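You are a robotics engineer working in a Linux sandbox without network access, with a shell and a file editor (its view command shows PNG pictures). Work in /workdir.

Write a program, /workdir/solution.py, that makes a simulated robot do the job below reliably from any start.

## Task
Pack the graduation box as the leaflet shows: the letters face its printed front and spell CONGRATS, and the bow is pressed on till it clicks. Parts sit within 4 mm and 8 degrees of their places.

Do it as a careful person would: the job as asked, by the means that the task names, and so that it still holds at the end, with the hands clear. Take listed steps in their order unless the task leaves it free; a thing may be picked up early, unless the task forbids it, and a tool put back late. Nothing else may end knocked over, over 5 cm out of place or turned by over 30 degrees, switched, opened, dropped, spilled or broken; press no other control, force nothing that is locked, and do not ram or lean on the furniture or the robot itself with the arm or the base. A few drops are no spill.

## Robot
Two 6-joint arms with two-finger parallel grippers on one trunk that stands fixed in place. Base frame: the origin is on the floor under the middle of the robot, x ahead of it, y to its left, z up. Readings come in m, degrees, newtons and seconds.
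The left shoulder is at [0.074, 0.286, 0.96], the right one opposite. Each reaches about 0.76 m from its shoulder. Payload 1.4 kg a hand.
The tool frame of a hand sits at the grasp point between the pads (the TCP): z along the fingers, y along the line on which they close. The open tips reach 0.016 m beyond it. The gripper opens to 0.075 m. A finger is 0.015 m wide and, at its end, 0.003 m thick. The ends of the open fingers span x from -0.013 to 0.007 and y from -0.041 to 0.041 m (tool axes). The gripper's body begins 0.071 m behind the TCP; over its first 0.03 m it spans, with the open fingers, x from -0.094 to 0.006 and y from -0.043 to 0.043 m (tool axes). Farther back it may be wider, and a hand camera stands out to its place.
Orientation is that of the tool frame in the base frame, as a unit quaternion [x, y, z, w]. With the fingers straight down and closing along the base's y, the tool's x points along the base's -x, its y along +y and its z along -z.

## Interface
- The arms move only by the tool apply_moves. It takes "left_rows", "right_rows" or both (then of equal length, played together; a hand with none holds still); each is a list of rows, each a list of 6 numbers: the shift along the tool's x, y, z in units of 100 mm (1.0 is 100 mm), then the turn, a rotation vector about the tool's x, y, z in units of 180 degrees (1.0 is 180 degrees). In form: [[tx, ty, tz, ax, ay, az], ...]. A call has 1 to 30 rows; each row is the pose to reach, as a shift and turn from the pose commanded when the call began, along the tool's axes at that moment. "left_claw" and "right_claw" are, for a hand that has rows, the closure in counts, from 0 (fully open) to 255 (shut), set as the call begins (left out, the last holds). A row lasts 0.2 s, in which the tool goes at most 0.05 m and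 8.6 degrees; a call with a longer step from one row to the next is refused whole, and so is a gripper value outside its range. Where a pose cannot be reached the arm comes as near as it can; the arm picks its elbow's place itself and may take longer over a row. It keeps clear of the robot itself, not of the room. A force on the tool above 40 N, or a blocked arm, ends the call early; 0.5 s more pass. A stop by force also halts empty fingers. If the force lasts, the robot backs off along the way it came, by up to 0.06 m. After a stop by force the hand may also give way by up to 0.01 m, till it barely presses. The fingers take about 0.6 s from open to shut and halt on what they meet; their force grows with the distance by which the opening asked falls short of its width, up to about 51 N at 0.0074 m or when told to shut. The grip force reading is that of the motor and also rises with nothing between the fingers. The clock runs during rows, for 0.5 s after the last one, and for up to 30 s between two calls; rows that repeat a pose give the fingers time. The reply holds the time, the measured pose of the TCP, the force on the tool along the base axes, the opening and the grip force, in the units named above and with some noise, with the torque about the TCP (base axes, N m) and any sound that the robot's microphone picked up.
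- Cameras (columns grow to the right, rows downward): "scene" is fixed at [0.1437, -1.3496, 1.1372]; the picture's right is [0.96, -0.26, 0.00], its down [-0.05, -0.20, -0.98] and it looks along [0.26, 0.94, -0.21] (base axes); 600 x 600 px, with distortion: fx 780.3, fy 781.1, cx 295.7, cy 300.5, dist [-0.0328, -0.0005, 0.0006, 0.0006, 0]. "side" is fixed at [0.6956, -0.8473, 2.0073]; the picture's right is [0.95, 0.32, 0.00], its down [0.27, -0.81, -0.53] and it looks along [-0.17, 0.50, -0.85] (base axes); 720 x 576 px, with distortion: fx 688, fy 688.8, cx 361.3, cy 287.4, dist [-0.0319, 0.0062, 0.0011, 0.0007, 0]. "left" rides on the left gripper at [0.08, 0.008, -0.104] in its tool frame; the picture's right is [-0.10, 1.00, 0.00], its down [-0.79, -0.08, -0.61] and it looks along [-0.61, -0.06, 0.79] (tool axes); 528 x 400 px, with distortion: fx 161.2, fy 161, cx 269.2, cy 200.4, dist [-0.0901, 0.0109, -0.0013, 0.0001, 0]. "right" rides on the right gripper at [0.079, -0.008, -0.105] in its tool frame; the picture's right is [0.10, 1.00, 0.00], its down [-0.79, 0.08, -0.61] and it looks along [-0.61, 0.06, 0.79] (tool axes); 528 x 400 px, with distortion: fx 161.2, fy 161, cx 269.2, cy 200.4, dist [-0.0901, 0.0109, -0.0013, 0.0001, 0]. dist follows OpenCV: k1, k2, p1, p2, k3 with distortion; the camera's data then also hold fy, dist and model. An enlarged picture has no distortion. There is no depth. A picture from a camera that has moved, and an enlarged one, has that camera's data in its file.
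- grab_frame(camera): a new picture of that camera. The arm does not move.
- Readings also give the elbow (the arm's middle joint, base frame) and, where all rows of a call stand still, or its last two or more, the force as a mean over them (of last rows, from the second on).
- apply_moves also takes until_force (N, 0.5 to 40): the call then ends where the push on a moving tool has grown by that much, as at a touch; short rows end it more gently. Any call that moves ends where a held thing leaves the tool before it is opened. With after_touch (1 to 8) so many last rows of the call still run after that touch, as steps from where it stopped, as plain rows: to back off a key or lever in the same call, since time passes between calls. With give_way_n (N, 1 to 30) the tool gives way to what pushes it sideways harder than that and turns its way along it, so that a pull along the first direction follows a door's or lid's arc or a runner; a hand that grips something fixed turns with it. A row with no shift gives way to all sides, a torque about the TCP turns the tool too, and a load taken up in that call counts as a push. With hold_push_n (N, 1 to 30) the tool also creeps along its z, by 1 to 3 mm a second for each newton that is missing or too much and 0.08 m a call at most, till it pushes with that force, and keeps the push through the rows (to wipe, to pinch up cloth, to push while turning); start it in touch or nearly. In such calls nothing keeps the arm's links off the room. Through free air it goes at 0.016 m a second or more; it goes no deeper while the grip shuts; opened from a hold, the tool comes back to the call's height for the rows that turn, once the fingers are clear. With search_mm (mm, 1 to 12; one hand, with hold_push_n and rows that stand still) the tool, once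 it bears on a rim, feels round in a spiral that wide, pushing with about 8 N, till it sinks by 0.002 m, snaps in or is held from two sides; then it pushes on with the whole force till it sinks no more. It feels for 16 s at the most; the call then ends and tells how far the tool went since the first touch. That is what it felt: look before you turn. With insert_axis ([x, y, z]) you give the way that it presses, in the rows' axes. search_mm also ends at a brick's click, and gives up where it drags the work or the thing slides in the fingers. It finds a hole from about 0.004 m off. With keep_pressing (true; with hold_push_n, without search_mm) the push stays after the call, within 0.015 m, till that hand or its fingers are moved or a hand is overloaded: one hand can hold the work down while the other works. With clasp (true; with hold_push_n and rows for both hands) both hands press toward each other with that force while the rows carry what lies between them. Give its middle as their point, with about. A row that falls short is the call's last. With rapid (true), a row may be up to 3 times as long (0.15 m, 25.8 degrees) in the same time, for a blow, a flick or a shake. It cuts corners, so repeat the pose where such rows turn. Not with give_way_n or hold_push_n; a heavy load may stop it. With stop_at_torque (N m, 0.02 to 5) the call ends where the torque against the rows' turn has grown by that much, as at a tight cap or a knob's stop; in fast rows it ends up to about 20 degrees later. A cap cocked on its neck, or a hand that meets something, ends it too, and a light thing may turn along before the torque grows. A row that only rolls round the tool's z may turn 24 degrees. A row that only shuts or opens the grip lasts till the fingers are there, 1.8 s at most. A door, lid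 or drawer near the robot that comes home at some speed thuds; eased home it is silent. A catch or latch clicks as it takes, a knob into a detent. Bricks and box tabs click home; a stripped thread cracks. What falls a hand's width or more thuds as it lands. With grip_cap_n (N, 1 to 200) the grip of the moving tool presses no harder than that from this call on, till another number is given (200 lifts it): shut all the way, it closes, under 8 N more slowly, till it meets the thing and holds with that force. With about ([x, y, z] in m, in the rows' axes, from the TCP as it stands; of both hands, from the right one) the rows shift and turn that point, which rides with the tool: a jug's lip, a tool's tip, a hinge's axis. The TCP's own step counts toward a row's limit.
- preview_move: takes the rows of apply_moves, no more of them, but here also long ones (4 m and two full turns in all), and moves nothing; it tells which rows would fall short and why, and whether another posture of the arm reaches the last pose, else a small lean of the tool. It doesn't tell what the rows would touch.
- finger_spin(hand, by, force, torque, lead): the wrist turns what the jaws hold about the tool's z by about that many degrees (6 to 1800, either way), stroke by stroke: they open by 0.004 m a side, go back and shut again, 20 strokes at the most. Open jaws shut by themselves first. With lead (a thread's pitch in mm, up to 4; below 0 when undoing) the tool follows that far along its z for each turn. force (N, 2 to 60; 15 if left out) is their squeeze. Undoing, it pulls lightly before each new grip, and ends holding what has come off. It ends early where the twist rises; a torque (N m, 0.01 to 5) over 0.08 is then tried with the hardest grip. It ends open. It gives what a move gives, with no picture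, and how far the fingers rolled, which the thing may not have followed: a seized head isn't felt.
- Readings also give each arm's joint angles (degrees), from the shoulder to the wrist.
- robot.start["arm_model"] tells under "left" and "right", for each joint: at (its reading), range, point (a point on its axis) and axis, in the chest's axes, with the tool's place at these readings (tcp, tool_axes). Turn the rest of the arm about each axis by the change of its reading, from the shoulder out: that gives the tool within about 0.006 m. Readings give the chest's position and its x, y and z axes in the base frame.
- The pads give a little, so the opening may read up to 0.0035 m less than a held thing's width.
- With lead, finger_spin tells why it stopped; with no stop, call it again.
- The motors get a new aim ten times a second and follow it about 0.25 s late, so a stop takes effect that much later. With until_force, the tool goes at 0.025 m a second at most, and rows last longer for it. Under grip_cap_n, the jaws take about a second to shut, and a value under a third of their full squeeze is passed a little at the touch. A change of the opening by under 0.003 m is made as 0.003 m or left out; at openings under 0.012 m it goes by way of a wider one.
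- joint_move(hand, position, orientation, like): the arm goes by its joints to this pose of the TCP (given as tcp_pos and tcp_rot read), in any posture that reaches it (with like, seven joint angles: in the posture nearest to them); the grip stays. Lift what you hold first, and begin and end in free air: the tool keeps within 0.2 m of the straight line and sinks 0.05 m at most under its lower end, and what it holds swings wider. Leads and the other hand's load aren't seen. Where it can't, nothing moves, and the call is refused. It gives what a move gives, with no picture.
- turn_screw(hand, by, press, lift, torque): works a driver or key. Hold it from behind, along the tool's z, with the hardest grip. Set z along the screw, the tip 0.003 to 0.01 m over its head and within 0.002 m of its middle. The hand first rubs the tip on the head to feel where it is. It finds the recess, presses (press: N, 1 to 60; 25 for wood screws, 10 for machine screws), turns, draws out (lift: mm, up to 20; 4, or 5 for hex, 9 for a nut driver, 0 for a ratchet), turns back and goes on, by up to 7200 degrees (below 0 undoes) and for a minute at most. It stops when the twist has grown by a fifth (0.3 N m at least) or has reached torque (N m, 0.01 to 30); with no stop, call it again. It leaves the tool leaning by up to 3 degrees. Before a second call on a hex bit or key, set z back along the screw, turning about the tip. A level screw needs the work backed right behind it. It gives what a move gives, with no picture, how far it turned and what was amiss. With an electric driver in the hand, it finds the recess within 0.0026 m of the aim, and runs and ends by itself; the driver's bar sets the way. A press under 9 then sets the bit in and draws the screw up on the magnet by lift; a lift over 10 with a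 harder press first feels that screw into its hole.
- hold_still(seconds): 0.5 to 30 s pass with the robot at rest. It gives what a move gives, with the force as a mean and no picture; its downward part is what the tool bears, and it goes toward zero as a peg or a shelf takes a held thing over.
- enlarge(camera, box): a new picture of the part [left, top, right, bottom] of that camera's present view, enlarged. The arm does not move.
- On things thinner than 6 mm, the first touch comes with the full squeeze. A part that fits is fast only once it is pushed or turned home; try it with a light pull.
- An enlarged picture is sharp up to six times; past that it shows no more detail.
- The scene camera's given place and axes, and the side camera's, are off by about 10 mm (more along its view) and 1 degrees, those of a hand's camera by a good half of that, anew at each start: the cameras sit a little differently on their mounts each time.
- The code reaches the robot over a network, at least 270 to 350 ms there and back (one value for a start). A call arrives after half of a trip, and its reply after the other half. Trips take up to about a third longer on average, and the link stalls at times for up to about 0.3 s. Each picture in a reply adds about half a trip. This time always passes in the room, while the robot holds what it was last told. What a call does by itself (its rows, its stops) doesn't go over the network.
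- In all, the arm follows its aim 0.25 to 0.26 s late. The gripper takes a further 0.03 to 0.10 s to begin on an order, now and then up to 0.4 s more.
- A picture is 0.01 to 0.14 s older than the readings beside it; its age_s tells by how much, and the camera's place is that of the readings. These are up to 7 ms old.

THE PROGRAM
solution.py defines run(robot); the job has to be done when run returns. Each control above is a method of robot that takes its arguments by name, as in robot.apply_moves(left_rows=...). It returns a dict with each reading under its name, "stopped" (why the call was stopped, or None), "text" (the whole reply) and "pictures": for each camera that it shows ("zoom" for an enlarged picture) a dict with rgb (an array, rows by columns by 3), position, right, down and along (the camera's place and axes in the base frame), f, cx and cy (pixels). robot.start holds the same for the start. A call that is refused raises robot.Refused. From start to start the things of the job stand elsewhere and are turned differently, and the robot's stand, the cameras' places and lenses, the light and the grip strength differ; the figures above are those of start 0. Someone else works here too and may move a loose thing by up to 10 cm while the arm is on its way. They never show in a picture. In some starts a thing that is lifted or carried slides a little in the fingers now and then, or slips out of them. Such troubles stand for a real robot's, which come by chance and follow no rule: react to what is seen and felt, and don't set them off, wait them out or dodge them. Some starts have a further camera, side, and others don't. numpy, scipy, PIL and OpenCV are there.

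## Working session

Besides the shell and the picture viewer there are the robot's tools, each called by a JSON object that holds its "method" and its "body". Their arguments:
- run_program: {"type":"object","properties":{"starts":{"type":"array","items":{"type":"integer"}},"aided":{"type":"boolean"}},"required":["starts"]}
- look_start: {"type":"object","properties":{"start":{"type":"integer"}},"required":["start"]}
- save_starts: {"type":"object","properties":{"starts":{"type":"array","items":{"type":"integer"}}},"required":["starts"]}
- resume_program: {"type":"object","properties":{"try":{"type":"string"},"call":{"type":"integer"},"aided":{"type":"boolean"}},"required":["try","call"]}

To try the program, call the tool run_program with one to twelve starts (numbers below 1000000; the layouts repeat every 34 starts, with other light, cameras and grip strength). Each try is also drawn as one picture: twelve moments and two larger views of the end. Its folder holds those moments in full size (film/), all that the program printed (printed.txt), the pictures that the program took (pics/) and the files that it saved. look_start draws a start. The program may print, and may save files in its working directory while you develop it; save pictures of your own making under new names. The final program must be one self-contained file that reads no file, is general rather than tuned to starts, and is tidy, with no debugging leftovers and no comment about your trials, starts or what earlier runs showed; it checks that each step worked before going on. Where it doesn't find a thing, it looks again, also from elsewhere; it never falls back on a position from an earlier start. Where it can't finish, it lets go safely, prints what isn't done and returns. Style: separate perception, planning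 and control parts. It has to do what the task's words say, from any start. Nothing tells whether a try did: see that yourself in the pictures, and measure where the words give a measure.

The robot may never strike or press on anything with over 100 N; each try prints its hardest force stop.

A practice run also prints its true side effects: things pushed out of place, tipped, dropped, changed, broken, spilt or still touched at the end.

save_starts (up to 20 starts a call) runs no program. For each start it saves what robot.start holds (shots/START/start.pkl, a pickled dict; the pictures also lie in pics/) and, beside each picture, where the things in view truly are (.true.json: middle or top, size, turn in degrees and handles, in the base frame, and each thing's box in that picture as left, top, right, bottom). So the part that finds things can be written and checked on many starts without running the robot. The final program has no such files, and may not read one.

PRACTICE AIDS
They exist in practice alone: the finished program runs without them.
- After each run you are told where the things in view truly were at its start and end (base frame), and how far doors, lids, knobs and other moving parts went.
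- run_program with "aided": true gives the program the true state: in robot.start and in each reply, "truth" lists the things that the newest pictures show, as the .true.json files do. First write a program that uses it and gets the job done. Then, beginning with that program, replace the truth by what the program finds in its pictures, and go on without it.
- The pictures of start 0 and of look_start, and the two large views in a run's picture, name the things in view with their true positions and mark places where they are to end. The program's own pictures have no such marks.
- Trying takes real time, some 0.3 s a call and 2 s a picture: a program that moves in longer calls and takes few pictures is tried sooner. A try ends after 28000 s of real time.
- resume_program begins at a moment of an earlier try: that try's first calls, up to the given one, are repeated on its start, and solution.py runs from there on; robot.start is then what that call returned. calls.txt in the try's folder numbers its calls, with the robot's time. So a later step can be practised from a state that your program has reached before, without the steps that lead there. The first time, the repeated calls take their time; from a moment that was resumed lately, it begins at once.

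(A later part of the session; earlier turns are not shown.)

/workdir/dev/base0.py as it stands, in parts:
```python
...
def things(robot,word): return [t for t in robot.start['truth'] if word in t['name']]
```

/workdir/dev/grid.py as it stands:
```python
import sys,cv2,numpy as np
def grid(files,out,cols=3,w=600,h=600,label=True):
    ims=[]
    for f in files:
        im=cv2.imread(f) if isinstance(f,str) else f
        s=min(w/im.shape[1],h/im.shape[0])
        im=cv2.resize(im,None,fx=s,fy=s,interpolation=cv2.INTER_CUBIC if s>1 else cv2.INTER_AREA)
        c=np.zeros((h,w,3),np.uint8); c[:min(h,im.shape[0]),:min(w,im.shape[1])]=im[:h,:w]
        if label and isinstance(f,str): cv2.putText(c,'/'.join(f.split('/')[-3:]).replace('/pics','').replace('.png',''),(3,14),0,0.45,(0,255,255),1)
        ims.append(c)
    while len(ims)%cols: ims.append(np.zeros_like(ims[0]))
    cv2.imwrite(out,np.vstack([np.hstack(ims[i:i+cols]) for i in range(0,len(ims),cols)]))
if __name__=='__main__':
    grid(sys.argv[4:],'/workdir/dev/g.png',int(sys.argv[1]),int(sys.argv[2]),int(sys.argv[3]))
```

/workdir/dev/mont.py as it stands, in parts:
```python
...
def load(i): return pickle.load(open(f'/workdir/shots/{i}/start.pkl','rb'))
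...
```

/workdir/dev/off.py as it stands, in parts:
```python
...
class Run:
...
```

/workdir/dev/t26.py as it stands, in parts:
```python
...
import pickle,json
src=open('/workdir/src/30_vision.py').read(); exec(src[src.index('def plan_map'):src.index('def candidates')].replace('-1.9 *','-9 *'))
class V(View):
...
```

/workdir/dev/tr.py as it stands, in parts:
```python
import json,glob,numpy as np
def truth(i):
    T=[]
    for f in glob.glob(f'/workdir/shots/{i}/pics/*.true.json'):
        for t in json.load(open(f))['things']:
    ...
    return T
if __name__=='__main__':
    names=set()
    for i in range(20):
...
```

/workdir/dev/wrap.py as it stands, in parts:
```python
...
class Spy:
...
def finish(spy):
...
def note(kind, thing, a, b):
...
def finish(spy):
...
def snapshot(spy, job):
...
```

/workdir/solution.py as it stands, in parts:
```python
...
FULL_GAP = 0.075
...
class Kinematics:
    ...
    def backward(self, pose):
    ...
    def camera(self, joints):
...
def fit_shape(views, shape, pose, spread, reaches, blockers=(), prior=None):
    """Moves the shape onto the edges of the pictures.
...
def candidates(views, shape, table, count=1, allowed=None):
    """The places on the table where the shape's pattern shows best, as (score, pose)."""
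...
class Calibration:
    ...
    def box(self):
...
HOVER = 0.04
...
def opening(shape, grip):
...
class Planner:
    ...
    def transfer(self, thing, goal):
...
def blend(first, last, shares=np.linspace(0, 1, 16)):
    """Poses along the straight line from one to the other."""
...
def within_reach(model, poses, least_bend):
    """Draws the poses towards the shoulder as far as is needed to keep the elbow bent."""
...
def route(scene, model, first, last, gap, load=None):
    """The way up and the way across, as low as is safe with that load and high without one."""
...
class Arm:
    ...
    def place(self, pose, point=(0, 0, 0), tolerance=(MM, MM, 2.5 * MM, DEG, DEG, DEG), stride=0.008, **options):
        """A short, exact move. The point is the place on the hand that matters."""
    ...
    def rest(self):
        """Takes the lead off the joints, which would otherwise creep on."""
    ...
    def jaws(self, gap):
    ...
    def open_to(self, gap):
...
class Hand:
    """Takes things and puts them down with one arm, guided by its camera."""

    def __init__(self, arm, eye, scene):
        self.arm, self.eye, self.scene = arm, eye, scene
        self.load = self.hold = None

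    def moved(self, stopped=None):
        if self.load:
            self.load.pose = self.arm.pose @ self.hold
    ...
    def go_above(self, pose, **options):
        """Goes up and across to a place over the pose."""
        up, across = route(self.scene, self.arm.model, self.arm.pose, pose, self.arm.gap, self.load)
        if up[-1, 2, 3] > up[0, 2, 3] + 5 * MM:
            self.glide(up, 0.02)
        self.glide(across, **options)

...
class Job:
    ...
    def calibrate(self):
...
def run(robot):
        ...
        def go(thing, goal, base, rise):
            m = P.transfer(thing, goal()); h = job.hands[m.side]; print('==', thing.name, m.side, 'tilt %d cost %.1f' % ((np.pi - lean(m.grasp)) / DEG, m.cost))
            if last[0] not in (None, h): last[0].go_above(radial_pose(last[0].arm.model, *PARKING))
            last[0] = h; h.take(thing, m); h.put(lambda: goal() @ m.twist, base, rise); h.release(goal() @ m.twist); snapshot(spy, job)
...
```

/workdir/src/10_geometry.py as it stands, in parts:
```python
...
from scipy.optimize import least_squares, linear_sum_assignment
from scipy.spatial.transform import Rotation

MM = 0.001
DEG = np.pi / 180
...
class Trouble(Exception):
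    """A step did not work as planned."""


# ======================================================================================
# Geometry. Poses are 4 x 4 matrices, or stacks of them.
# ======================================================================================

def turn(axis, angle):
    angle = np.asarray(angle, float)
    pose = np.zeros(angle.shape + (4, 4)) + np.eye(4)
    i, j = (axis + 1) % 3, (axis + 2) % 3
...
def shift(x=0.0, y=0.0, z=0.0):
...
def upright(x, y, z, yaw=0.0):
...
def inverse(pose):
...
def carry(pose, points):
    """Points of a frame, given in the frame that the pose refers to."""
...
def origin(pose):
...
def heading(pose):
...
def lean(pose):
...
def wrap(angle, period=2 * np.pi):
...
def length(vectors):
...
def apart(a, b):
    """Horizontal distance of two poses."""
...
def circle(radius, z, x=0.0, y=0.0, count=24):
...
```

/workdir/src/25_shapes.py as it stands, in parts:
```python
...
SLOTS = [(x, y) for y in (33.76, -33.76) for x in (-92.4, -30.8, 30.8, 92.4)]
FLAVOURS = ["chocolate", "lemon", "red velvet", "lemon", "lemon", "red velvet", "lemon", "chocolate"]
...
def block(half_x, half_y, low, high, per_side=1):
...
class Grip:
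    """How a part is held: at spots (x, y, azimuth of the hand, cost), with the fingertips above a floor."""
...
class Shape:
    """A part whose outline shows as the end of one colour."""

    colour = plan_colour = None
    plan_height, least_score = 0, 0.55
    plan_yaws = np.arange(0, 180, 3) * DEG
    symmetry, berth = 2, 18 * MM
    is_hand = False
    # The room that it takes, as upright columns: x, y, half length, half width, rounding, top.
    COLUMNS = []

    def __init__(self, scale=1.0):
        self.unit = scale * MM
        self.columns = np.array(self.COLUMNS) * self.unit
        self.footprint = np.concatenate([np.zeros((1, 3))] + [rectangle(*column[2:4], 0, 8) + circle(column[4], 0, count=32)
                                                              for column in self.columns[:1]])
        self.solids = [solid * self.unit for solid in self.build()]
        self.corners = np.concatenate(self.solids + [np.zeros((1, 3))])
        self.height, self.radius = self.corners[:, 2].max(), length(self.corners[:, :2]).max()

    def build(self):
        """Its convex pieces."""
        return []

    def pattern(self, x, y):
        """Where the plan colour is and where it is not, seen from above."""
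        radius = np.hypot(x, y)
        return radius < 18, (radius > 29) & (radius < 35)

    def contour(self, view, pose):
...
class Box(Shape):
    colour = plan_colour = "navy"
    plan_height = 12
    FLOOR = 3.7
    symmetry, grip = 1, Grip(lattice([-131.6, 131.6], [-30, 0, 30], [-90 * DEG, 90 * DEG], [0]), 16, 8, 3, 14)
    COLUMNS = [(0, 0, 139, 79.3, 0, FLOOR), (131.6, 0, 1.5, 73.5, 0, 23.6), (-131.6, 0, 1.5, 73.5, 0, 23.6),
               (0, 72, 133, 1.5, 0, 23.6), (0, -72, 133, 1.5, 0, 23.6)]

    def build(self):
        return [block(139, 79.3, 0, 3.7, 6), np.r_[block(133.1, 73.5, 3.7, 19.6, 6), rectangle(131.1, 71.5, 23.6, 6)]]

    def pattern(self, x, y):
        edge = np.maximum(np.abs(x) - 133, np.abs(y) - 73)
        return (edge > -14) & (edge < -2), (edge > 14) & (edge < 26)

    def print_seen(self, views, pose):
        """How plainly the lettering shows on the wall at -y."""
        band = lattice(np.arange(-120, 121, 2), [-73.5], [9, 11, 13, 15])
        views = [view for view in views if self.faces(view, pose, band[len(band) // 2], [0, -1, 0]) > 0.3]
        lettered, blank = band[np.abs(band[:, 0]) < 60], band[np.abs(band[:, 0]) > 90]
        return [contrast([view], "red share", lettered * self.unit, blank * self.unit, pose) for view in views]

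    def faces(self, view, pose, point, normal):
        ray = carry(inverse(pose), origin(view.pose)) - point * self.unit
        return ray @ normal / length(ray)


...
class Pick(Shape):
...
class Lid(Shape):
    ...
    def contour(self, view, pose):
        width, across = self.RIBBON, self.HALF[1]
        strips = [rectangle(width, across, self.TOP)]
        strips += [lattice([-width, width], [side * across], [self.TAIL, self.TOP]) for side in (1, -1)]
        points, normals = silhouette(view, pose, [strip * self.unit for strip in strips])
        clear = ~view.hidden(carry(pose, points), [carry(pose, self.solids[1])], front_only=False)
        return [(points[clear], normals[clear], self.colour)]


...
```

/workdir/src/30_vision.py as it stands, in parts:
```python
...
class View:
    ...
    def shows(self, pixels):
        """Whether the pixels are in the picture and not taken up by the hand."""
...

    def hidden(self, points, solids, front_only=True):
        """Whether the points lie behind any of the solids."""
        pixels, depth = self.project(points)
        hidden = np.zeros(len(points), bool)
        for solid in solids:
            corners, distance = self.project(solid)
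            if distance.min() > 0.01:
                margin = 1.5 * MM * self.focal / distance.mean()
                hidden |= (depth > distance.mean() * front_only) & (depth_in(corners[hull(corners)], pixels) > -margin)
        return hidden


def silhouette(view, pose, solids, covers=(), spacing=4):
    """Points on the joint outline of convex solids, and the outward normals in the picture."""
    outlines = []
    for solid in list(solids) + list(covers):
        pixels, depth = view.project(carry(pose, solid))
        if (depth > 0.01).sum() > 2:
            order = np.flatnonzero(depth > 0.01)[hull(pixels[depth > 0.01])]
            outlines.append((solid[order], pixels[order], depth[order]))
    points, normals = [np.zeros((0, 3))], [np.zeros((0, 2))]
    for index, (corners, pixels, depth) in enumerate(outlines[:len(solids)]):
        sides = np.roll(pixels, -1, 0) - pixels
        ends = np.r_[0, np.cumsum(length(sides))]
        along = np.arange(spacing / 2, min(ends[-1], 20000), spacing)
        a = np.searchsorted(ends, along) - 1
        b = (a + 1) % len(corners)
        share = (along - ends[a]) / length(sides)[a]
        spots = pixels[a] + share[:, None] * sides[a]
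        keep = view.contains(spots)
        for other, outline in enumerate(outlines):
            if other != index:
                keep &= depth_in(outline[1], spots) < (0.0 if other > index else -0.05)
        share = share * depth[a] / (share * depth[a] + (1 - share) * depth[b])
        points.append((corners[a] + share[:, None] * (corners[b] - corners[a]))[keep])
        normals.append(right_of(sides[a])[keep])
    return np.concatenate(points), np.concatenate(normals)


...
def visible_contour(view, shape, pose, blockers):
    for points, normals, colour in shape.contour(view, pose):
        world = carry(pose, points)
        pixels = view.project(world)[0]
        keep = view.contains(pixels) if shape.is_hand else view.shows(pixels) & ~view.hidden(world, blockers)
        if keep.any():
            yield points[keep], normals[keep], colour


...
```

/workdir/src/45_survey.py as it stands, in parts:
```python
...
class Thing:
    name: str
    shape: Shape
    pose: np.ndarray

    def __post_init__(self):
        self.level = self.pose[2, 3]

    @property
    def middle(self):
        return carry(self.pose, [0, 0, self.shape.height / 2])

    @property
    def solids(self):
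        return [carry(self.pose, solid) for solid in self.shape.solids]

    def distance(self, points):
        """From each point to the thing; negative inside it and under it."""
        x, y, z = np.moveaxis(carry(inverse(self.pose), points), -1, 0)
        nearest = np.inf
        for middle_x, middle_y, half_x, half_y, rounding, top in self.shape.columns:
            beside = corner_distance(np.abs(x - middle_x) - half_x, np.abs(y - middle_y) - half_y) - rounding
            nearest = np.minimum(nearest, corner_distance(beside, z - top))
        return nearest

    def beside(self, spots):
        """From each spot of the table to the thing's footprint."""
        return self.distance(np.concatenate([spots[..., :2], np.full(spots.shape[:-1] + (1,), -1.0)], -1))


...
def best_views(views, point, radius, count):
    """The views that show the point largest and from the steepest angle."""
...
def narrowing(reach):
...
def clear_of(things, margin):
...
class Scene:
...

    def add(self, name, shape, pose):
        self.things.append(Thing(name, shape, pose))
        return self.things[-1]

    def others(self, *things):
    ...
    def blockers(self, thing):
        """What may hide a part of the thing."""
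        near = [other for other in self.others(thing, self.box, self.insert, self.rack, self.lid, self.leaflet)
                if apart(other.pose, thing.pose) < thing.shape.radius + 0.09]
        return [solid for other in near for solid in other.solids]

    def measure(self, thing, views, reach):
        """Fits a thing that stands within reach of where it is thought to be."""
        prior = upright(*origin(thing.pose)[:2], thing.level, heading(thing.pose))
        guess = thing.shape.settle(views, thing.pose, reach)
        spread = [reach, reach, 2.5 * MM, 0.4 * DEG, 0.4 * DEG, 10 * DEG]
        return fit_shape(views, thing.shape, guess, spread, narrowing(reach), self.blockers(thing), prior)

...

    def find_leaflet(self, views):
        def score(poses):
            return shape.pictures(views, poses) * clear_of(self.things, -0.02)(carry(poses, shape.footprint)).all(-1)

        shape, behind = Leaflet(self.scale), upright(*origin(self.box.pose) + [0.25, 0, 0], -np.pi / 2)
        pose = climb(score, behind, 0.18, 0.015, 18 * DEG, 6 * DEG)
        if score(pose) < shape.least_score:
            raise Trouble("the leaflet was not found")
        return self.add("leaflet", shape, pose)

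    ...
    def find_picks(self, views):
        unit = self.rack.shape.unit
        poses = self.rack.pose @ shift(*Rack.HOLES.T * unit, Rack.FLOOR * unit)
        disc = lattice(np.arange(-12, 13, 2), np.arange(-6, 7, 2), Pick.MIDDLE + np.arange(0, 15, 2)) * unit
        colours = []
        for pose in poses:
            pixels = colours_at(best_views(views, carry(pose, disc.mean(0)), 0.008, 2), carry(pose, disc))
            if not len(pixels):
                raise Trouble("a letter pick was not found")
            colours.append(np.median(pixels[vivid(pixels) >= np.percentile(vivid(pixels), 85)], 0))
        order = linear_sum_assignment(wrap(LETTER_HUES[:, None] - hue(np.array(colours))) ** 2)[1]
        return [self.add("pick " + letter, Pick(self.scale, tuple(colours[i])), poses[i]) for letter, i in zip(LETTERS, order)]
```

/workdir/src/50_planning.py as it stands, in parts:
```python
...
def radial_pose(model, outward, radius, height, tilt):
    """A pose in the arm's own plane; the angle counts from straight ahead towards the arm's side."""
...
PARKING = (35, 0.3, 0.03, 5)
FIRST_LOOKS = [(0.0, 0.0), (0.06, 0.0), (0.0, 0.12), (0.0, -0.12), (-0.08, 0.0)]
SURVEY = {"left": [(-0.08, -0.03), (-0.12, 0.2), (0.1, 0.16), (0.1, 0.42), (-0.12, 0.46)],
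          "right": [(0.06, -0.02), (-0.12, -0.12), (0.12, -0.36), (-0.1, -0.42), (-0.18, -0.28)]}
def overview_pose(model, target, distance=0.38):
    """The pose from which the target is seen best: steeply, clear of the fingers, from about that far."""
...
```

```bash
cd /workdir && python3 - <<'E'
p='src/10_geometry.py'; s=open(p).read()
s=s.replace('''    """A step did not work as planned."""
''','''    """A step did not work as planned."""


class Lost(Trouble):
    """A thing is not where it was thought to be."""

    def __init__(self, thing):
        super().__init__(f"the {thing.name} is not where it was")
        self.thing = thing
''')
open(p,'w').write(s)
p='src/45_survey.py'; s=open(p).read()
s=s.replace('''    pose: np.ndarray

    def __post_init__(self):
        self.level = self.pose[2, 3]
''','''    pose: np.ndarray
    base: "Thing" = None

    def __post_init__(self):
        self.level = self.pose[2, 3]
''')
s=s.replace('''    def add(self, name, shape, pose):
        self.things.append(Thing(name, shape, pose))
        return self.things[-1]
''','''    def add(self, *description):
        self.things.append(Thing(*description))
        return self.things[-1]

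    def move(self, thing, pose):
        """Notes a new pose of the thing, and of all that stands on it."""
        for other in self.things:
            if other.base is thing:
                self.move(other, pose @ inverse(thing.pose) @ other.pose)
        thing.pose = pose
''')
s=s.replace("Pick(self.scale, tuple(colours[i])), poses[i])","Pick(self.scale, tuple(colours[i])), poses[i], self.rack)")
s=s.replace('''    def find_leaflet''','''    def find_again(self, thing, views):
        """Looks for the thing round its last place. Returns whether it was found."""
        last, clear = thing.pose, clear_of([other for other in self.others(thing) if not other.base], 0.012)
        for _, pose in candidates(views, thing.shape, self.table, 6, lambda spots: clear(spots) & (length(spots - last[:2, 3]) < 0.2)):
            self.move(thing, pose @ turn(Z, np.pi * round((heading(last) - heading(pose)) / np.pi)))
            best = best_views(views, thing.middle, 0.02, 2)
            fit = best and self.measure(thing, best, 12 * MM)
            if fit: note("again", thing, best, fit)
            if fit and fit.support > thing.shape.least_support:
                self.move(thing, upright(*origin(fit.pose), heading(fit.pose)))
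                return True
        self.move(thing, last)
        return False

    def find_leaflet''')
open(p,'w').write(s)
p='src/25_shapes.py'; s=open(p).read()
s=s.replace("    plan_height, least_score = 0, 0.55\n","    plan_height, least_score, least_support = 0, 0.55, 0.5\n")
s=s.replace('''    plan_height = 12
    grip = Grip([(0, 0, 0, 0), (0, 0, 90''','''    plan_height, least_support = 12, 0.75
    grip = Grip([(0, 0, 0, 0), (0, 0, 90''')
open(p,'w').write(s)
E
cat > src/65_hand.py <<'E'


class Hand:
    """Takes things and puts them down with one arm, guided by its camera."""

    def __init__(self, arm, eye, scene):
        self.arm, self.eye, self.scene = arm, eye, scene
        self.load = self.hold = None

    def moved(self, stopped=None):
        thing = self.load
        if thing:
            thing.pose = self.arm.pose @ self.hold
            if self.arm.gap < 0.5 * self.width:
                self.load = None
                raise Lost(thing)
        if stopped:
            raise Trouble(stopped)

    def glide(self, poses, stride=0.03, **options):
        self.moved(self.arm.glide(poses, stride, **options))

    def straight(self, pose, stride=0.008, **options):
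        self.glide(blend(self.arm.pose, pose), stride, **options)

    def rise(self, height=HOVER):
        arm = self.arm
        poses = blend(arm.pose, shift(z=height) @ arm.pose)
        self.glide(within_reach(arm.model, poses, min(arm.model.backward(arm.pose)[2], 30 * DEG)), 0.01)

    def go_above(self, pose, **options):
        """Goes up and across to a place over the pose."""
        up, across = route(self.scene, self.arm.model, self.arm.pose, pose, self.arm.gap, self.load)
        if up[-1, 2, 3] > up[0, 2, 3] + 5 * MM:
            self.glide(up, 0.02)
        self.glide(across, **options)

    def look_at(self, thing, margin=0.015):
        return self.eye.look_at(carry(thing.pose, thing.shape.corners * (1 + margin / thing.shape.radius)))

    def locate(self, thing, reach):
        view = self.look_at(thing, 0.01 + 1.5 * reach)
        fit = self.scene.measure(thing, [view], reach)
        note("locate", thing, [view], fit)
        if fit.support < thing.shape.least_support:
            raise Lost(thing)
        self.scene.move(thing, upright(*origin(fit.pose), heading(fit.pose)))

    def search(self, thing):
        """Looks for a thing round its last place, from one spot after another."""
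        views = []
        for x, y in SEARCH:
            spot = np.r_[origin(thing.pose)[:2] + [x, y], self.scene.table]
            pose = overview_pose(self.arm.model, spot, 0.32)
            self.go_above(pose)
            self.straight(pose, 0.02)
            views.append(self.eye.look_at(spot + circle(0.12 + thing.shape.radius, 0)))
            if self.scene.find_again(thing, views):
                return
        raise Trouble(f"the {thing.name} was not found again")

    def reach_for(self, thing, move):
        """Brings the open fingers round the thing."""
        arm = self.arm
        self.go_above(shift(z=HOVER) @ thing.pose @ move.grasp, **arm.jaws(opening(thing.shape, move.grip)))
        self.locate(thing, 12 * MM)
        self.straight(shift(z=HOVER) @ thing.pose @ move.grasp, 0.015)
        self.locate(thing, 5 * MM)
        self.straight(shift(z=0.4 * HOVER) @ thing.pose @ move.grasp)
        note("half", thing, shift(z=0.4 * HOVER) @ thing.pose @ move.grasp, arm)
        self.straight(thing.pose @ move.grasp)
        note("down", thing, thing.pose @ move.grasp, arm)
        arm.rest()
        self.locate(thing, 4 * MM)

    def take(self, thing, move):
        arm = self.arm
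        self.reach_for(thing, move)
        arm.grip(move.grip.force)
        note("gripped", thing, thing.pose @ move.grasp, arm)
        self.load, self.hold, self.width = thing, inverse(arm.pose) @ thing.pose, move.grip.width * thing.shape.unit
        self.hold[1, 3] = inverse(move.grasp)[1, 3]
        self.moved()
        thing.base = None

    def check_hold(self):
        thing = self.load
        view = self.look_at(thing)
        fit = fit_shape([view], thing.shape, thing.pose, [2 * MM] * 3 + [2 * DEG] * 3, narrowing(4 * MM))
        note("hold", thing, [view], fit)
        self.hold = inverse(self.arm.pose) @ fit.pose
        self.moved()

    def put(self, goal, base, rise):
        arm, thing = self.arm, self.load
        self.go_above(shift(z=rise + 0.02) @ goal() @ inverse(self.hold))
        if base:
            self.locate(base, 8 * MM)
        self.straight(shift(z=rise) @ goal() @ inverse(self.hold))
        note("hover", thing, shift(z=rise) @ goal() @ inverse(self.hold), arm)
        arm.rest()
        self.check_hold()
        if base:
            self.locate(base, 3 * MM)
        note("hover2", thing, shift(z=rise) @ goal() @ inverse(self.hold), arm)
        self.straight(goal() @ inverse(self.hold), free=False)
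        note("seated", thing, goal() @ inverse(self.hold), arm)
        arm.rest()
        self.check_hold()

    def release(self, goal, base):
        arm, thing = self.arm, self.load
        arm.open_to(min(FULL_GAP, arm.gap + (0.012 if thing.name != "bow" else 0.024)))
        self.load, thing.pose, thing.level, thing.base = None, upright(*origin(goal), heading(thing.pose)), goal[2, 3], base
        self.rise()
        self.locate(thing, 5 * MM)
E
python3 - <<'E'
p='/workdir/src/50_planning.py'; s=open(p).read()
s=s.replace('SURVEY = {','SEARCH = [(0.0, 0.0), (0.0, 0.1), (0.0, -0.1), (-0.1, 0.0), (0.08, 0.0)]\nSURVEY = {')
open(p,'w').write(s)
E
cat > dev/x6.py <<'E'
def resume(robot):
    """Continues from a snapshot if this is a resumed try."""
    spy = _b._SPY = Spy(robot); np.set_printoptions(precision=1, suppress=True, linewidth=170)
    if robot.start['clock'] > 1:
        import io, base64, zlib
        u = type('U', (_pk.Unpickler,), dict(persistent_load=lambda s, p: spy))(io.BytesIO(zlib.decompress(base64.b85decode(SNAP)))); job = u.load(); spy.n = SNAP_N
        for arm in job.arms.values(): arm.note(robot.start)
        _b._JOB = job
    else:
        job = _b._JOB = Job(spy); job.calibrate(); job.done = []; job.last = None; snapshot(spy, job)
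    return spy, job
def run(robot):
    spy, job = resume(robot)
    try:
        S = job.scene; P = job.planner; u = S.box.shape.unit
        def go(thing, goal, base, rise):
            if thing in job.done: return
            for attempt in range(3):
                try:
                    m = P.transfer(thing, goal()); h = job.hands[m.side]; print('==', thing.name, m.side, 'tilt %d cost %.1f' % ((np.pi - lean(m.grasp)) / DEG, m.cost))
                    if job.last not in (None, h): job.last.go_above(radial_pose(job.last.arm.model, *PARKING))
                    job.last = h; h.take(thing, m); h.rise(); h.check_hold(); h.put(lambda: goal() @ m.twist, base, rise)
                    try: h.release(goal() @ m.twist, base)
                    except Lost: print('not seen after release')
                    job.done.append(thing); snapshot(spy, job); return
                except Lost as lost:
                    print(lost); h.search(lost.thing)
        go(S.insert, lambda: S.box.pose @ shift(z=3.7 * u), S.box, 0.026)
        for i, ((x, y), f) in enumerate(list(zip(SLOTS, FLAVOURS))[:3]):
            if len(job.done) > i + 1: continue
            g = lambda: S.box.pose @ shift(x * u, y * u, 3.7 * u)
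            go(min([c for c in S.cakes if c not in job.done and c.name.startswith(f)], key=lambda c: P.transfer(c, g()).cost), g, S.box, 0.018)
        for c, p in zip(job.done[1:4], S.picks):
            go(p, lambda: upright(*carry(c.pose, [0, 0, 24 * u]), heading(S.box.pose)), c, 0.02)
        go(S.lid, lambda: S.box.pose @ shift(z=3.7 * u), S.box, 0.028)
        go(S.bow, lambda: S.lid.pose @ shift(z=84 * u), S.lid, 0.016)
    finally: finish(spy)
E
cat > build.sh <<'E'
#!/bin/bash
# build.sh [experiment [snapshot.pkl]]: with an experiment file the development wrapper is added
cd /workdir
if [ -n "$1" ]; then cat src/[0-8]*.py dev/wrap.py dev/$1.py > solution.py; else cat src/*.py | grep -Ev '^\s*(if fit: )?note\(' > solution.py; fi
if [ -n "$2" ]; then python3 -c "
import sys,zlib,base64,re
f=sys.argv[1]; print('SNAP_N =',re.findall(r'job(\d+)',f)[0]); print('SNAP =',repr(base64.b85encode(zlib.compress(open(f,'rb').read())).decode()))" $2 >> solution.py; fi
python3 -m py_compile solution.py
E
./build.sh x6
```

```text
(no output)
```

{"method": "run_program", "body": {"starts": [12], "aided": true}}

```text
start 12: the program crashed; ended at 285 s after 137 calls; force stops 0; side effects: none; picture: runs/028_start12/film.png
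truly, at the start (base frame, m): graduation gift box middle [0.423, -0.09, 0.752], turned -93.0 degrees; card insert middle [0.598, -0.406, 0.757], turned -8.0 degrees; chocolate bite cake middle [0.313, 0.147, 0.76], turned -104.0 degrees; lemon bite cake middle [0.283, 0.466, 0.76], turned 104.0 degrees; red velvet bite cake middle [0.226, -0.186, 0.76], turned 102.0 degrees; lemon bite cake middle [0.288, 0.065, 0.76], turned 174.0 degrees; lemon bite cake middle [0.242, 0.283, 0.76], turned 19.0 degrees; red velvet bite cake middle [0.276, 0.354, 0.76], turned -10.0 degrees; lemon bite cake middle [0.559, -0.056, 0.76], turned 84.0 degrees; chocolate bite cake middle [0.386, 0.393, 0.76], turned 8.0 degrees; red letter pick middle [0.266, -0.42, 0.772], turned -118.0 degrees; orange letter pick middle [0.289, -0.491, 0.772], turned -118.0 degrees; yellow letter pick middle [0.314, -0.329, 0.772], turned -118.0 degrees; green letter pick middle [0.338, -0.4, 0.772], turned -118.0 degrees; teal letter pick middle [0.242, -0.466, 0.772], turned -118.0 degrees; blue letter pick middle [0.362, -0.354, 0.772], turned -118.0 degrees
truly, at the end (base frame, m): graduation gift box middle [0.423, -0.09, 0.752], turned -93.0 degrees; card insert middle [0.386, -0.023, 0.781], turned 41.0 degrees; chocolate bite cake middle [0.313, 0.147, 0.76], turned -104.0 degrees; lemon bite cake middle [0.283, 0.466, 0.76], turned 104.0 degrees; red velvet bite cake middle [0.226, -0.186, 0.76], turned 102.0 degrees; lemon bite cake middle [0.288, 0.065, 0.76], turned 174.0 degrees; lemon bite cake middle [0.242, 0.283, 0.76], turned 19.0 degrees; red velvet bite cake middle [0.276, 0.354, 0.76], turned -10.0 degrees; lemon bite cake middle [0.559, -0.056, 0.76], turned 84.0 degrees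; chocolate bite cake middle [0.386, 0.393, 0.76], turned 8.0 degrees; red letter pick middle [0.266, -0.42, 0.772], turned -118.0 degrees; orange letter pick middle [0.289, -0.491, 0.772], turned -118.0 degrees; yellow letter pick middle [0.314, -0.329, 0.772], turned -118.0 degrees; green letter pick middle [0.338, -0.4, 0.772], turned -118.0 degrees; teal letter pick middle [0.242, -0.466, 0.772], turned -118.0 degrees; blue letter pick middle [0.362, -0.354, 0.772], turned -118.0 degrees
h -81.1   6.0  -9.9 yaw -0.6
[133] again   insert     sup 0.64 n 601 d   5.7  -9.2  23.2 |  -0.0  -0.2   7.4 | truth -46.4 -39.2  -1.0 yaw 89.4
[133] again   insert     sup 0.12 n 535 d   8.0  -2.4  10.6 |   0.5   0.5   7.6 | truth -49.8 -116.6 -13.7 yaw -0.4
[133] again   insert     sup 0.05 n 576 d  -1.2 -10.6   4.7 |  -0.1   0.1   4.6 | truth -116.1 -25.5 -19.6 yaw -6.4
[133] again   insert     sup 0.16 n 606 d -18.4  -2.8  22.9 |   0.4  -0.7  -4.5 | truth -139.6 -119.9  -1.4 yaw 89.5
[137] again   insert     sup 0.57 n 500 d -10.8  -9.8  22.9 |   0.1  -0.3   1.5 | truth -92.9 -78.8  -1.3 yaw 89.5
[137] again   insert     sup 0.22 n 577 d  -5.0  -6.4  14.3 |  -1.3  -0.4  -1.6 | truth -81.1   6.0  -9.9 yaw -0.6
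[137] again   insert     sup 0.64 n 601 d   5.7 -12.2  23.3 |  -0.0  -0.2   7.4 | truth -46.4 -39.2  -1.0 yaw 89.4
[137] again   insert     sup 0.12 n 535 d   8.0  -2.4  10.6 |   0.5   0.5   7.6 | truth -49.8 -116.6 -13.7 yaw -0.4
[137] again   insert     sup 0.04 n 610 d  -1.9  -7.8   4.1 |  -0.0   0.0   2.8 | truth -113.9 -22.8 -20.1 yaw -8.2
[137] again   insert     sup 0.21 n 571 d -18.2  -2.5  22.3 |   0.6  -0.7  -4.5 | truth -139.4 -119.7  -2.0 yaw 89.5
Traceback (most recent call last):
  File "solution.py", line 1807, in go
    job.last = h; h.take(thing, m); h.rise(); h.check_hold(); h.put(lambda: goal() @ m.twist, base, rise)
                  ~~~~~~^^^^^^^^^^
  File "solution.py", line 1628, in take
    self.reach_for(thing, move)
    ~~~~~~~~~~~~~~^^^^^^^^^^^^^
  File "solution.py", line 1616, in reach_for
    self.locate(thing, 12 * MM)
    ~~~~~~~~~~~^^^^^^^^^^^^^^^^
  File "solution.py", line 1596, in locate
    raise Lost(thing)
<run_path>.Lost: the insert is not where it was

During handling of the above exception, another exception occurred:

Traceback (most recent call last):
  File "solution.py", line 1813, in run
    go(S.insert, lambda: S.box.pose @ shift(z=3.7 * u), S.box, 0.026)
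    ~~^^^^^^^^^^^^^^^^^^^^^^^^^^^^^^^^^^^^^^^^^^^^^^^^^^^^^^^^^^^^^^^
  File "solution.py", line 1812, in go
    print(lost); h.search(lost.thing)
                 ~~~~~~~~^^^^^^^^^^^^
  File "solution.py", line 1610, in search
    raise Trouble(f"the {thing.name} was not found again")
<run_path>.Trouble: the insert was not found again
```

```bash
cd /workdir/runs/028_start12 && head -24 printed.txt | cut -c1-150; cd ../../dev; cat > t40.py <<'E'
from off import *
R=Run(int(sys.argv[1]),int(sys.argv[2])); a,b=int(sys.argv[3]),int(sys.argv[4])
for n,name,kw,e in R.log:
    if a<=n<=b and name!='enlarge':
        sd='left' if 'left_rows' in kw else 'right'
        extra=[l for l in e['text'].split('\n') if not any(l.startswith(k) for k in ('clock','left_','right_','chest'))]
        print(n,name,len(kw.get(sd+'_rows',[])),{k:v for k,v in kw.items() if 'rows' not in k},'t %.1f gap %.1f grip %.1f'%(e['clock'],e[sd+'_finger_gap']*1e3,e[sd+'_gripper_force']),e[sd+'_tcp_pos'],extra,{k:v for k,v in e.items() if 'sound' in k})
E
python3 t40.py 28 12 85 112
```

```text
== insert right tilt 20 cost 1.8
[86] locate  insert     sup 1.00 n 352 d   0.2   1.0   0.2 |  -0.2  -0.1   1.1 | truth   0.2   0.0  -0.0 yaw -89.9
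[88] locate  insert     sup 0.86 n 278 d -10.6  12.8  -1.4 |  -0.2  -0.1  -0.0 | truth  59.6  -9.2  -1.4 yaw -89.9
[89] half    insert     err  -1.7  -0.5  -2.8 |   0.0   0.2   0.0 gap 46.6 grip 0.1 F   3.6  -1.2   0.2
[90] down    insert     err  -0.8   0.3  -0.2 |  -0.0   0.3  -0.2 gap 46.6 grip 0.1 F   0.0  -0.2   0.7
[92] locate  insert     sup 0.92 n 264 d  -0.3   0.0  -0.5 |  -0.2  -0.2   0.0 | truth  59.3  -9.2  -1.9 yaw -89.9
[93] gripped insert     err  -0.6  -0.0   0.1 |  -0.1   0.3  -0.2 gap 0.0 grip 19.0 F  -0.7   0.3   0.5
the insert is not where it was
[97] again   insert     sup 1.00 n 323 d  -0.8   1.1   0.7 |  -0.1  -0.0   1.1 | truth   0.2  -0.9   0.4 yaw -89.9
== insert right tilt 4 cost 1.1
[99] locate  insert     sup 1.00 n 332 d  -2.3   0.3   0.4 |  -0.1   0.1   0.0 | truth  -2.0  -0.6   0.8 yaw -89.9
[101] locate  insert     sup 1.00 n 336 d  -0.0  -0.3  -1.4 |  -0.1  -0.1  -0.0 | truth  -2.1  -0.9  -0.6 yaw -90.0
[102] half    insert     err   1.6  -0.2  -1.8 |  -0.0   0.2   0.0 gap 47.3 grip 0.1 F   0.2  -0.2   0.8
[103] down    insert     err   1.4   0.0   0.0 |  -0.2  -0.2  -0.1 gap 47.3 grip 0.0 F  -0.5  -0.7   1.9
[105] locate  insert     sup 1.00 n 270 d  -0.4  -0.2  -0.6 |  -0.1  -0.0  -0.0 | truth  -2.5  -1.0  -1.1 yaw -90.0
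[106] gripped insert     err   1.6   0.2   0.5 |  -0.2  -0.2  -0.1 gap 11.4 grip 22.1 F  -1.9  -0.5   0.1
[108] hold    insert     sup 1.00 n 280 d   1.3  -0.4   0.8 |  -0.1  -0.1   0.1 | truth  -2.1  -0.5  -1.0 yaw 89.4
[111] locate  box        sup 0.25 n 240 d  -0.4   0.0  -0.5 |  -0.1   0.0  -0.1 | truth  -0.4   0.3  -0.8 yaw 89.3
the box is not where it was
[115] again   box        sup 0.46 n 166 d  -0.8   1.8  -0.3 |   0.0   0.0   2.3 | truth   0.2  -0.2  -0.6 yaw 89.3
[115] again   box        sup 0.06 n 172 d  16.3  -1.7  -0.6 |  -0.2  -0.1 -10.8 | truth -21.7   5.3  -0.9 yaw -76.8
[115] again   box        sup 0.09 n  87 d  -2.6  -0.9  -0.1 |  -0.0  -0.0  -2.0 | truth  64.4 168.1  -0.3 yaw 25.0
[115] again   box        sup 0.10 n 115 d  -1.3  -0.0  -0.0 |  -0.0   0.0  -0.2 | truth  65.7  40.0  -0.3 yaw -57.2
[115] again   box        sup 0.10 n  96 d  -1.6   2.3  -0.0 |  -0.0  -0.0   3.7 | truth 161.4  -2.7  -0.3 yaw 45.7
85 apply_moves 15 {'right_claw': 96} t 188.7 gap 46.6 grip 0.1 [0.5443, -0.3956, 0.9645] ["right joints allow a turn about the tool's z of: [120.0, -110.0]"] {}
87 apply_moves 17 {} t 193.4 gap 46.6 grip 0.0 [0.5946, -0.4025, 0.8149] ["right joints allow a turn about the tool's z of: [120.0, -110.0]"] {}
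89 apply_moves 8 {} t 196.4 gap 46.6 grip 0.1 [0.5826, -0.3914, 0.7889] ["right joints allow a turn about the tool's z of: [120.0, -110.0]"] {}
90 apply_moves 5 {} t 198.2 gap 46.6 grip 0.1 [0.5829, -0.3906, 0.7735] ["right joints allow a turn about the tool's z of: [120.0, -110.0]"] {}
91 apply_moves 2 {} t 199.5 gap 46.6 grip 0.0 [0.5831, -0.3908, 0.774] ["right joints allow a turn about the tool's z of: [120.0, -110.0]"] {}
93 apply_moves 2 {'grip_cap_n': 14, 'right_claw': 255} t 203.8 gap 0.0 grip 19.0 [0.5829, -0.3909, 0.774] ["right joints allow a turn about the tool's z of: [120.0, -110.0]"] {}
94 apply_moves 16 {} t 207.9 gap 0.0 grip 18.6 [0.5519, -0.3896, 0.9557] ["right joints allow a turn about the tool's z of: [120.0, -110.0]"] {}
95 apply_moves 4 {} t 209.5 gap 0.0 grip 18.5 [0.5335, -0.3841, 0.9697] ["right joints allow a turn about the tool's z of: [120.0, -120.0]"] {}
96 apply_moves 3 {} t 211.1 gap 0.0 grip 19.1 [0.5321, -0.3864, 0.9696] ["right joints allow a turn about the tool's z of: [120.0, -110.0]"] {}
98 apply_moves 5 {'right_claw': 96} t 214.3 gap 47.3 grip 0.1 [0.484, -0.3784, 0.9503] ["right joints allow a turn about the tool's z of: [130.0, -110.0]"] {}
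100 apply_moves 15 {} t 218.6 gap 47.3 grip 0.0 [0.5245, -0.3827, 0.8131] ["right joints allow a turn about the tool's z of: [120.0, -110.0]"] {}
102 apply_moves 6 {} t 221.2 gap 47.3 grip 0.1 [0.5251, -0.3872, 0.7884] ["right joints allow a turn about the tool's z of: [120.0, -110.0]"] {}
103 apply_moves 5 {} t 223.0 gap 47.3 grip 0.0 [0.5255, -0.3839, 0.7742] ["right joints allow a turn about the tool's z of: [120.0, -110.0]"] {}
104 apply_moves 2 {} t 224.2 gap 47.3 grip 0.0 [0.5255, -0.384, 0.7747] ["right joints allow a turn about the tool's z of: [120.0, -110.0]"] {}
106 apply_moves 2 {'grip_cap_n': 14, 'right_claw': 255} t 228.3 gap 11.4 grip 22.1 [0.5255, -0.384, 0.7747] ["right joints allow a turn about the tool's z of: [120.0, -110.0]"] {}
107 apply_moves 8 {} t 230.8 gap 11.4 grip 21.2 [0.5224, -0.3873, 0.8119] ["right joints allow a turn about the tool's z of: [120.0, -110.0]"] {}
109 apply_moves 5 {} t 233.3 gap 11.4 grip 21.3 [0.5213, -0.3882, 0.8387] ["right joints allow a turn about the tool's z of: [120.0, -110.0]"] {}
110 apply_moves 24 {} t 239.0 gap 11.4 grip 22.1 [0.4242, -0.084, 0.8417] ["right joints allow a turn about the tool's z of: [180.0, -60.0]"] {}
112 apply_moves 12 {} t 242.7 gap 11.4 grip 22.1 [0.4236, -0.0894, 0.9713] ["right joints allow a turn about the tool's z of: [20.0, -60.0]"] {}
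```

View /workdir/runs/028_start12/film.png

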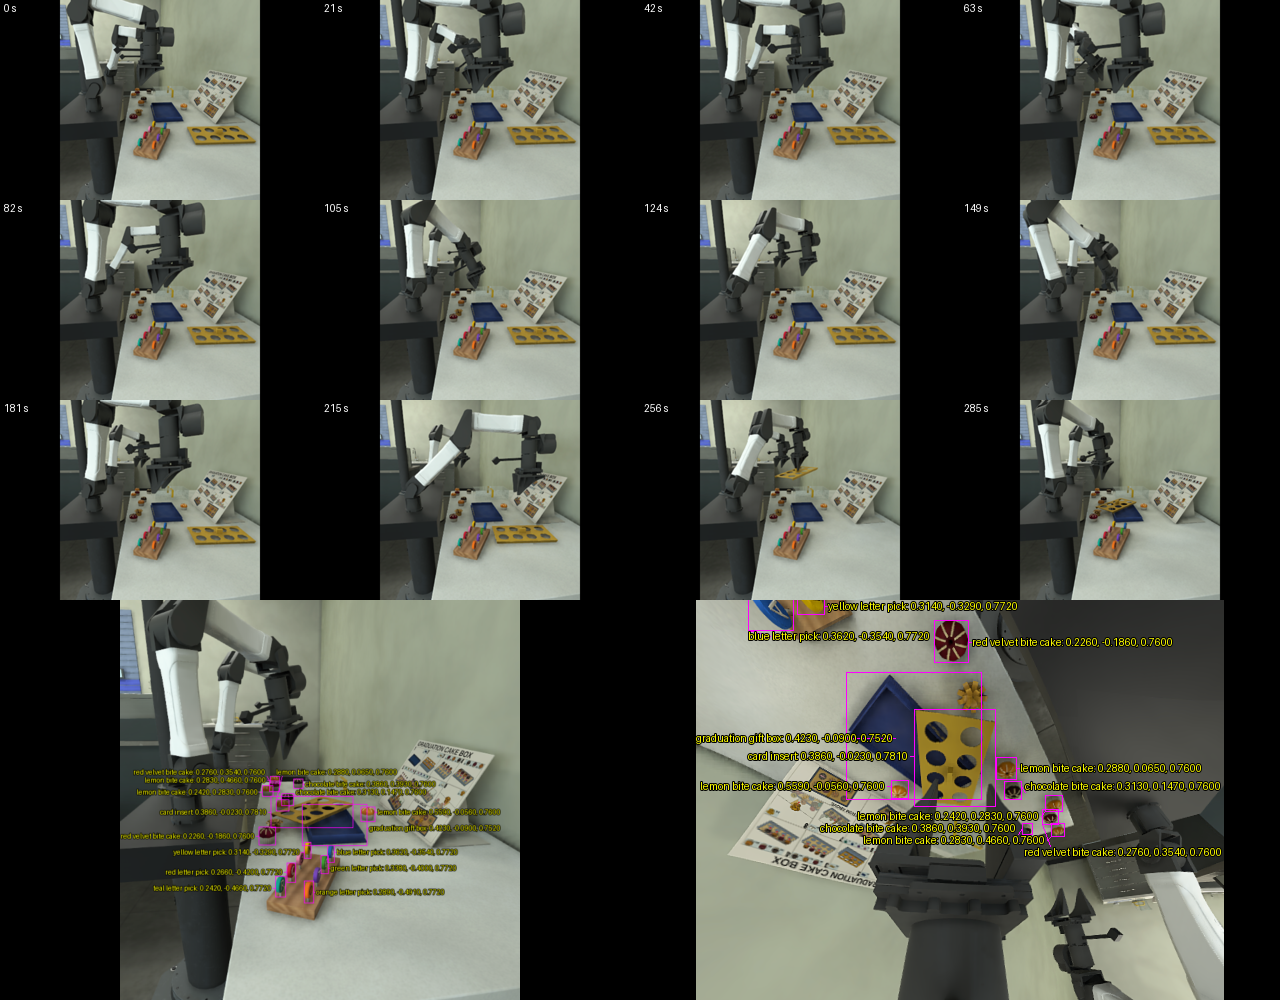

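```bash
cd /workdir && python3 - <<'E'
p='src/10_geometry.py'; s=open(p).read()
s=s.replace("from scipy.spatial.transform","from scipy.spatial import ConvexHull\nfrom scipy.spatial.transform")
s+='''

def planes_of(solid):
    return np.unique(np.round(ConvexHull(solid).equations, 6), axis=0)


def pierce(planes, start, ends, margin=1.5 * MM):
    """Whether each line from the start to an end passes through the convex solid with these planes."""
    slope = (ends - start) @ planes[:, :3].T + 1e-12
    crossing = (margin - planes[:, :3] @ start - planes[:, 3]) / slope
    return np.where(slope < 0, crossing, 0).max(1, initial=0) < np.where(slope > 0, crossing, 1).min(1, initial=1)
'''
open(p,'w').write(s)
p='src/25_shapes.py'; s=open(p).read()
s=s.replace('''        self.corners = np''','''        self.screens = [planes_of(solid * self.unit) for solid in self.opaque()]
        self.corners = np''')
s=s.replace('''        return []

    def pattern''','''        return []

    def opaque(self):
        """The pieces that hide what is behind them."""
        return self.build()

    def pattern''')
s=s.replace('''    def pattern(self, x, y):
        edge = np.maximum(np.abs(x) - 133''','''    def opaque(self):
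        return [block(half_x, half_y, 0, top) + [x, y, 0] for x, y, half_x, half_y, _, top in self.COLUMNS[1:]]

    def pattern(self, x, y):
        edge = np.maximum(np.abs(x) - 133''')
s=s.replace('''    def pattern(self, x, y):
        x, y = np.abs(x), np.abs(y)
''','''    def opaque(self):
        return [block(self.RIBBON, self.HALF[1], self.TOP - 1, self.TOP)]

    def pattern(self, x, y):
        x, y = np.abs(x), np.abs(y)
''')
s=s.replace("~view.hidden(carry(pose, points), [carry(pose, self.solids[1])], front_only=False)","~pierce(planes_of(self.solids[1]), carry(inverse(pose), origin(view.pose)), points)")
open(p,'w').write(s)
p='src/30_vision.py'; s=open(p).read()
a=s.index('\n    def hidden('); b=s.index('\n\ndef silhouette')
s=s[:a]+s[b:]
s=s.replace('''view.shows(pixels) & ~view.hidden(world, blockers)
''','''view.shows(pixels)
        for blocker in blockers:
            keep &= ~blocker.hides(origin(view.pose), world)
''')
open(p,'w').write(s)
p='src/45_survey.py'; s=open(p).read()
a=s.index('    @property\n    def solids'); b=s.index('    def distance')
s=s[:a]+'''    def hides(self, camera, points):
        camera, points = carry(inverse(self.pose), camera), carry(inverse(self.pose), points)
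        return np.any([np.zeros(len(points), bool)] + [pierce(planes, camera, points) for planes in self.shape.screens], 0)

'''+s[b:]
a=s.index('        near = [other for other in self.others(thing, self.box'); b=s.index('    def measure')
s=s[:a]+'''        return [other for other in self.others(thing) if other.beside(thing.middle) < thing.shape.radius + 0.07]

'''+s[b:]
open(p,'w').write(s)
p='src/65_hand.py'; s=open(p).read()
s=s.replace('''        if fit.support < thing.shape.least_support:
            raise Lost(thing)
        self.scene.move(thing, upright(*origin(fit.pose), heading(fit.pose)))
''','''        if fit.points < 30:
            return
        if fit.support < thing.shape.least_support or apart(fit.pose, thing.pose) > 2 * reach:
            raise Lost(thing)
        self.scene.move(thing, upright(*origin(fit.pose), heading(fit.pose)))
''')
open(p,'w').write(s)
p='dev/x6.py'; s=open(p).read()
s=s.replace("print(lost); h.search(lost.thing)","print(lost)\n                    if h.load: raise\n                    h.search(lost.thing)")
open(p,'w').write(s)
p='dev/wrap.py'; s=open(p).read()
s+='''_LINES = []
def print(*a):
    _LINES.append(' '.join(map(str, a))); open('out.txt', 'a').write(_LINES[-1] + '\\n')
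'''
open(p,'w').write(s)
E
./build.sh x6
```

```text
(no output)
```

{"method": "run_program", "body": {"starts": [12], "aided": true}}

```text
start 12: the program ran to its end; ended at 585 s after 304 calls; force stops 0; side effects: grad bow broken; picture: runs/029_start12/film.png
truly, at the start (base frame, m): graduation gift box middle [0.423, -0.09, 0.752], turned -93.0 degrees; card insert middle [0.598, -0.406, 0.757], turned -8.0 degrees; chocolate bite cake middle [0.313, 0.147, 0.76], turned -104.0 degrees; lemon bite cake middle [0.283, 0.466, 0.76], turned 104.0 degrees; red velvet bite cake middle [0.226, -0.186, 0.76], turned 102.0 degrees; lemon bite cake middle [0.288, 0.065, 0.76], turned 174.0 degrees; lemon bite cake middle [0.242, 0.283, 0.76], turned 19.0 degrees; red velvet bite cake middle [0.276, 0.354, 0.76], turned -10.0 degrees; lemon bite cake middle [0.559, -0.056, 0.76], turned 84.0 degrees; chocolate bite cake middle [0.386, 0.393, 0.76], turned 8.0 degrees; red letter pick middle [0.266, -0.42, 0.772], turned -118.0 degrees; orange letter pick middle [0.289, -0.491, 0.772], turned -118.0 degrees; yellow letter pick middle [0.314, -0.329, 0.772], turned -118.0 degrees; green letter pick middle [0.338, -0.4, 0.772], turned -118.0 degrees; teal letter pick middle [0.242, -0.466, 0.772], turned -118.0 degrees; blue letter pick middle [0.362, -0.354, 0.772], turned -118.0 degrees
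truly, at the end (base frame, m): graduation gift box middle [0.421, -0.089, 0.752], turned -93.0 degrees; card insert middle [0.42, -0.09, 0.761], turned 88.0 degrees; chocolate bite cake middle [0.313, 0.147, 0.76], turned -104.0 degrees; lemon bite cake middle [0.283, 0.466, 0.76], turned 104.0 degrees; red velvet bite cake middle [0.452, -0.122, 0.764], turned 65.0 degrees; lemon bite cake middle [0.454, -0.061, 0.764], turned 154.0 degrees; lemon bite cake middle [0.242, 0.283, 0.76], turned 19.0 degrees; red velvet bite cake middle [0.276, 0.354, 0.76], turned -10.0 degrees; lemon bite cake middle [0.559, -0.056, 0.76], turned 84.0 degrees; chocolate bite cake middle [0.457, 0.003, 0.764], turned -59.0 degrees; red letter pick middle [0.457, 0.003, 0.791], turned -93.0 degrees; orange letter pick middle [0.454, -0.061, 0.791], turned -92.0 degrees; yellow letter pick middle [0.453, -0.12, 0.791], turned -93.0 degrees; green letter pick middle [0.338, -0.401, 0.772], turned -118.0 degrees; teal letter pick middle [0.243, -0.467, 0.772], turned -118.0 degrees; blue letter pick middle [0.363, -0.355, 0.772], turned -118.0 degrees
```

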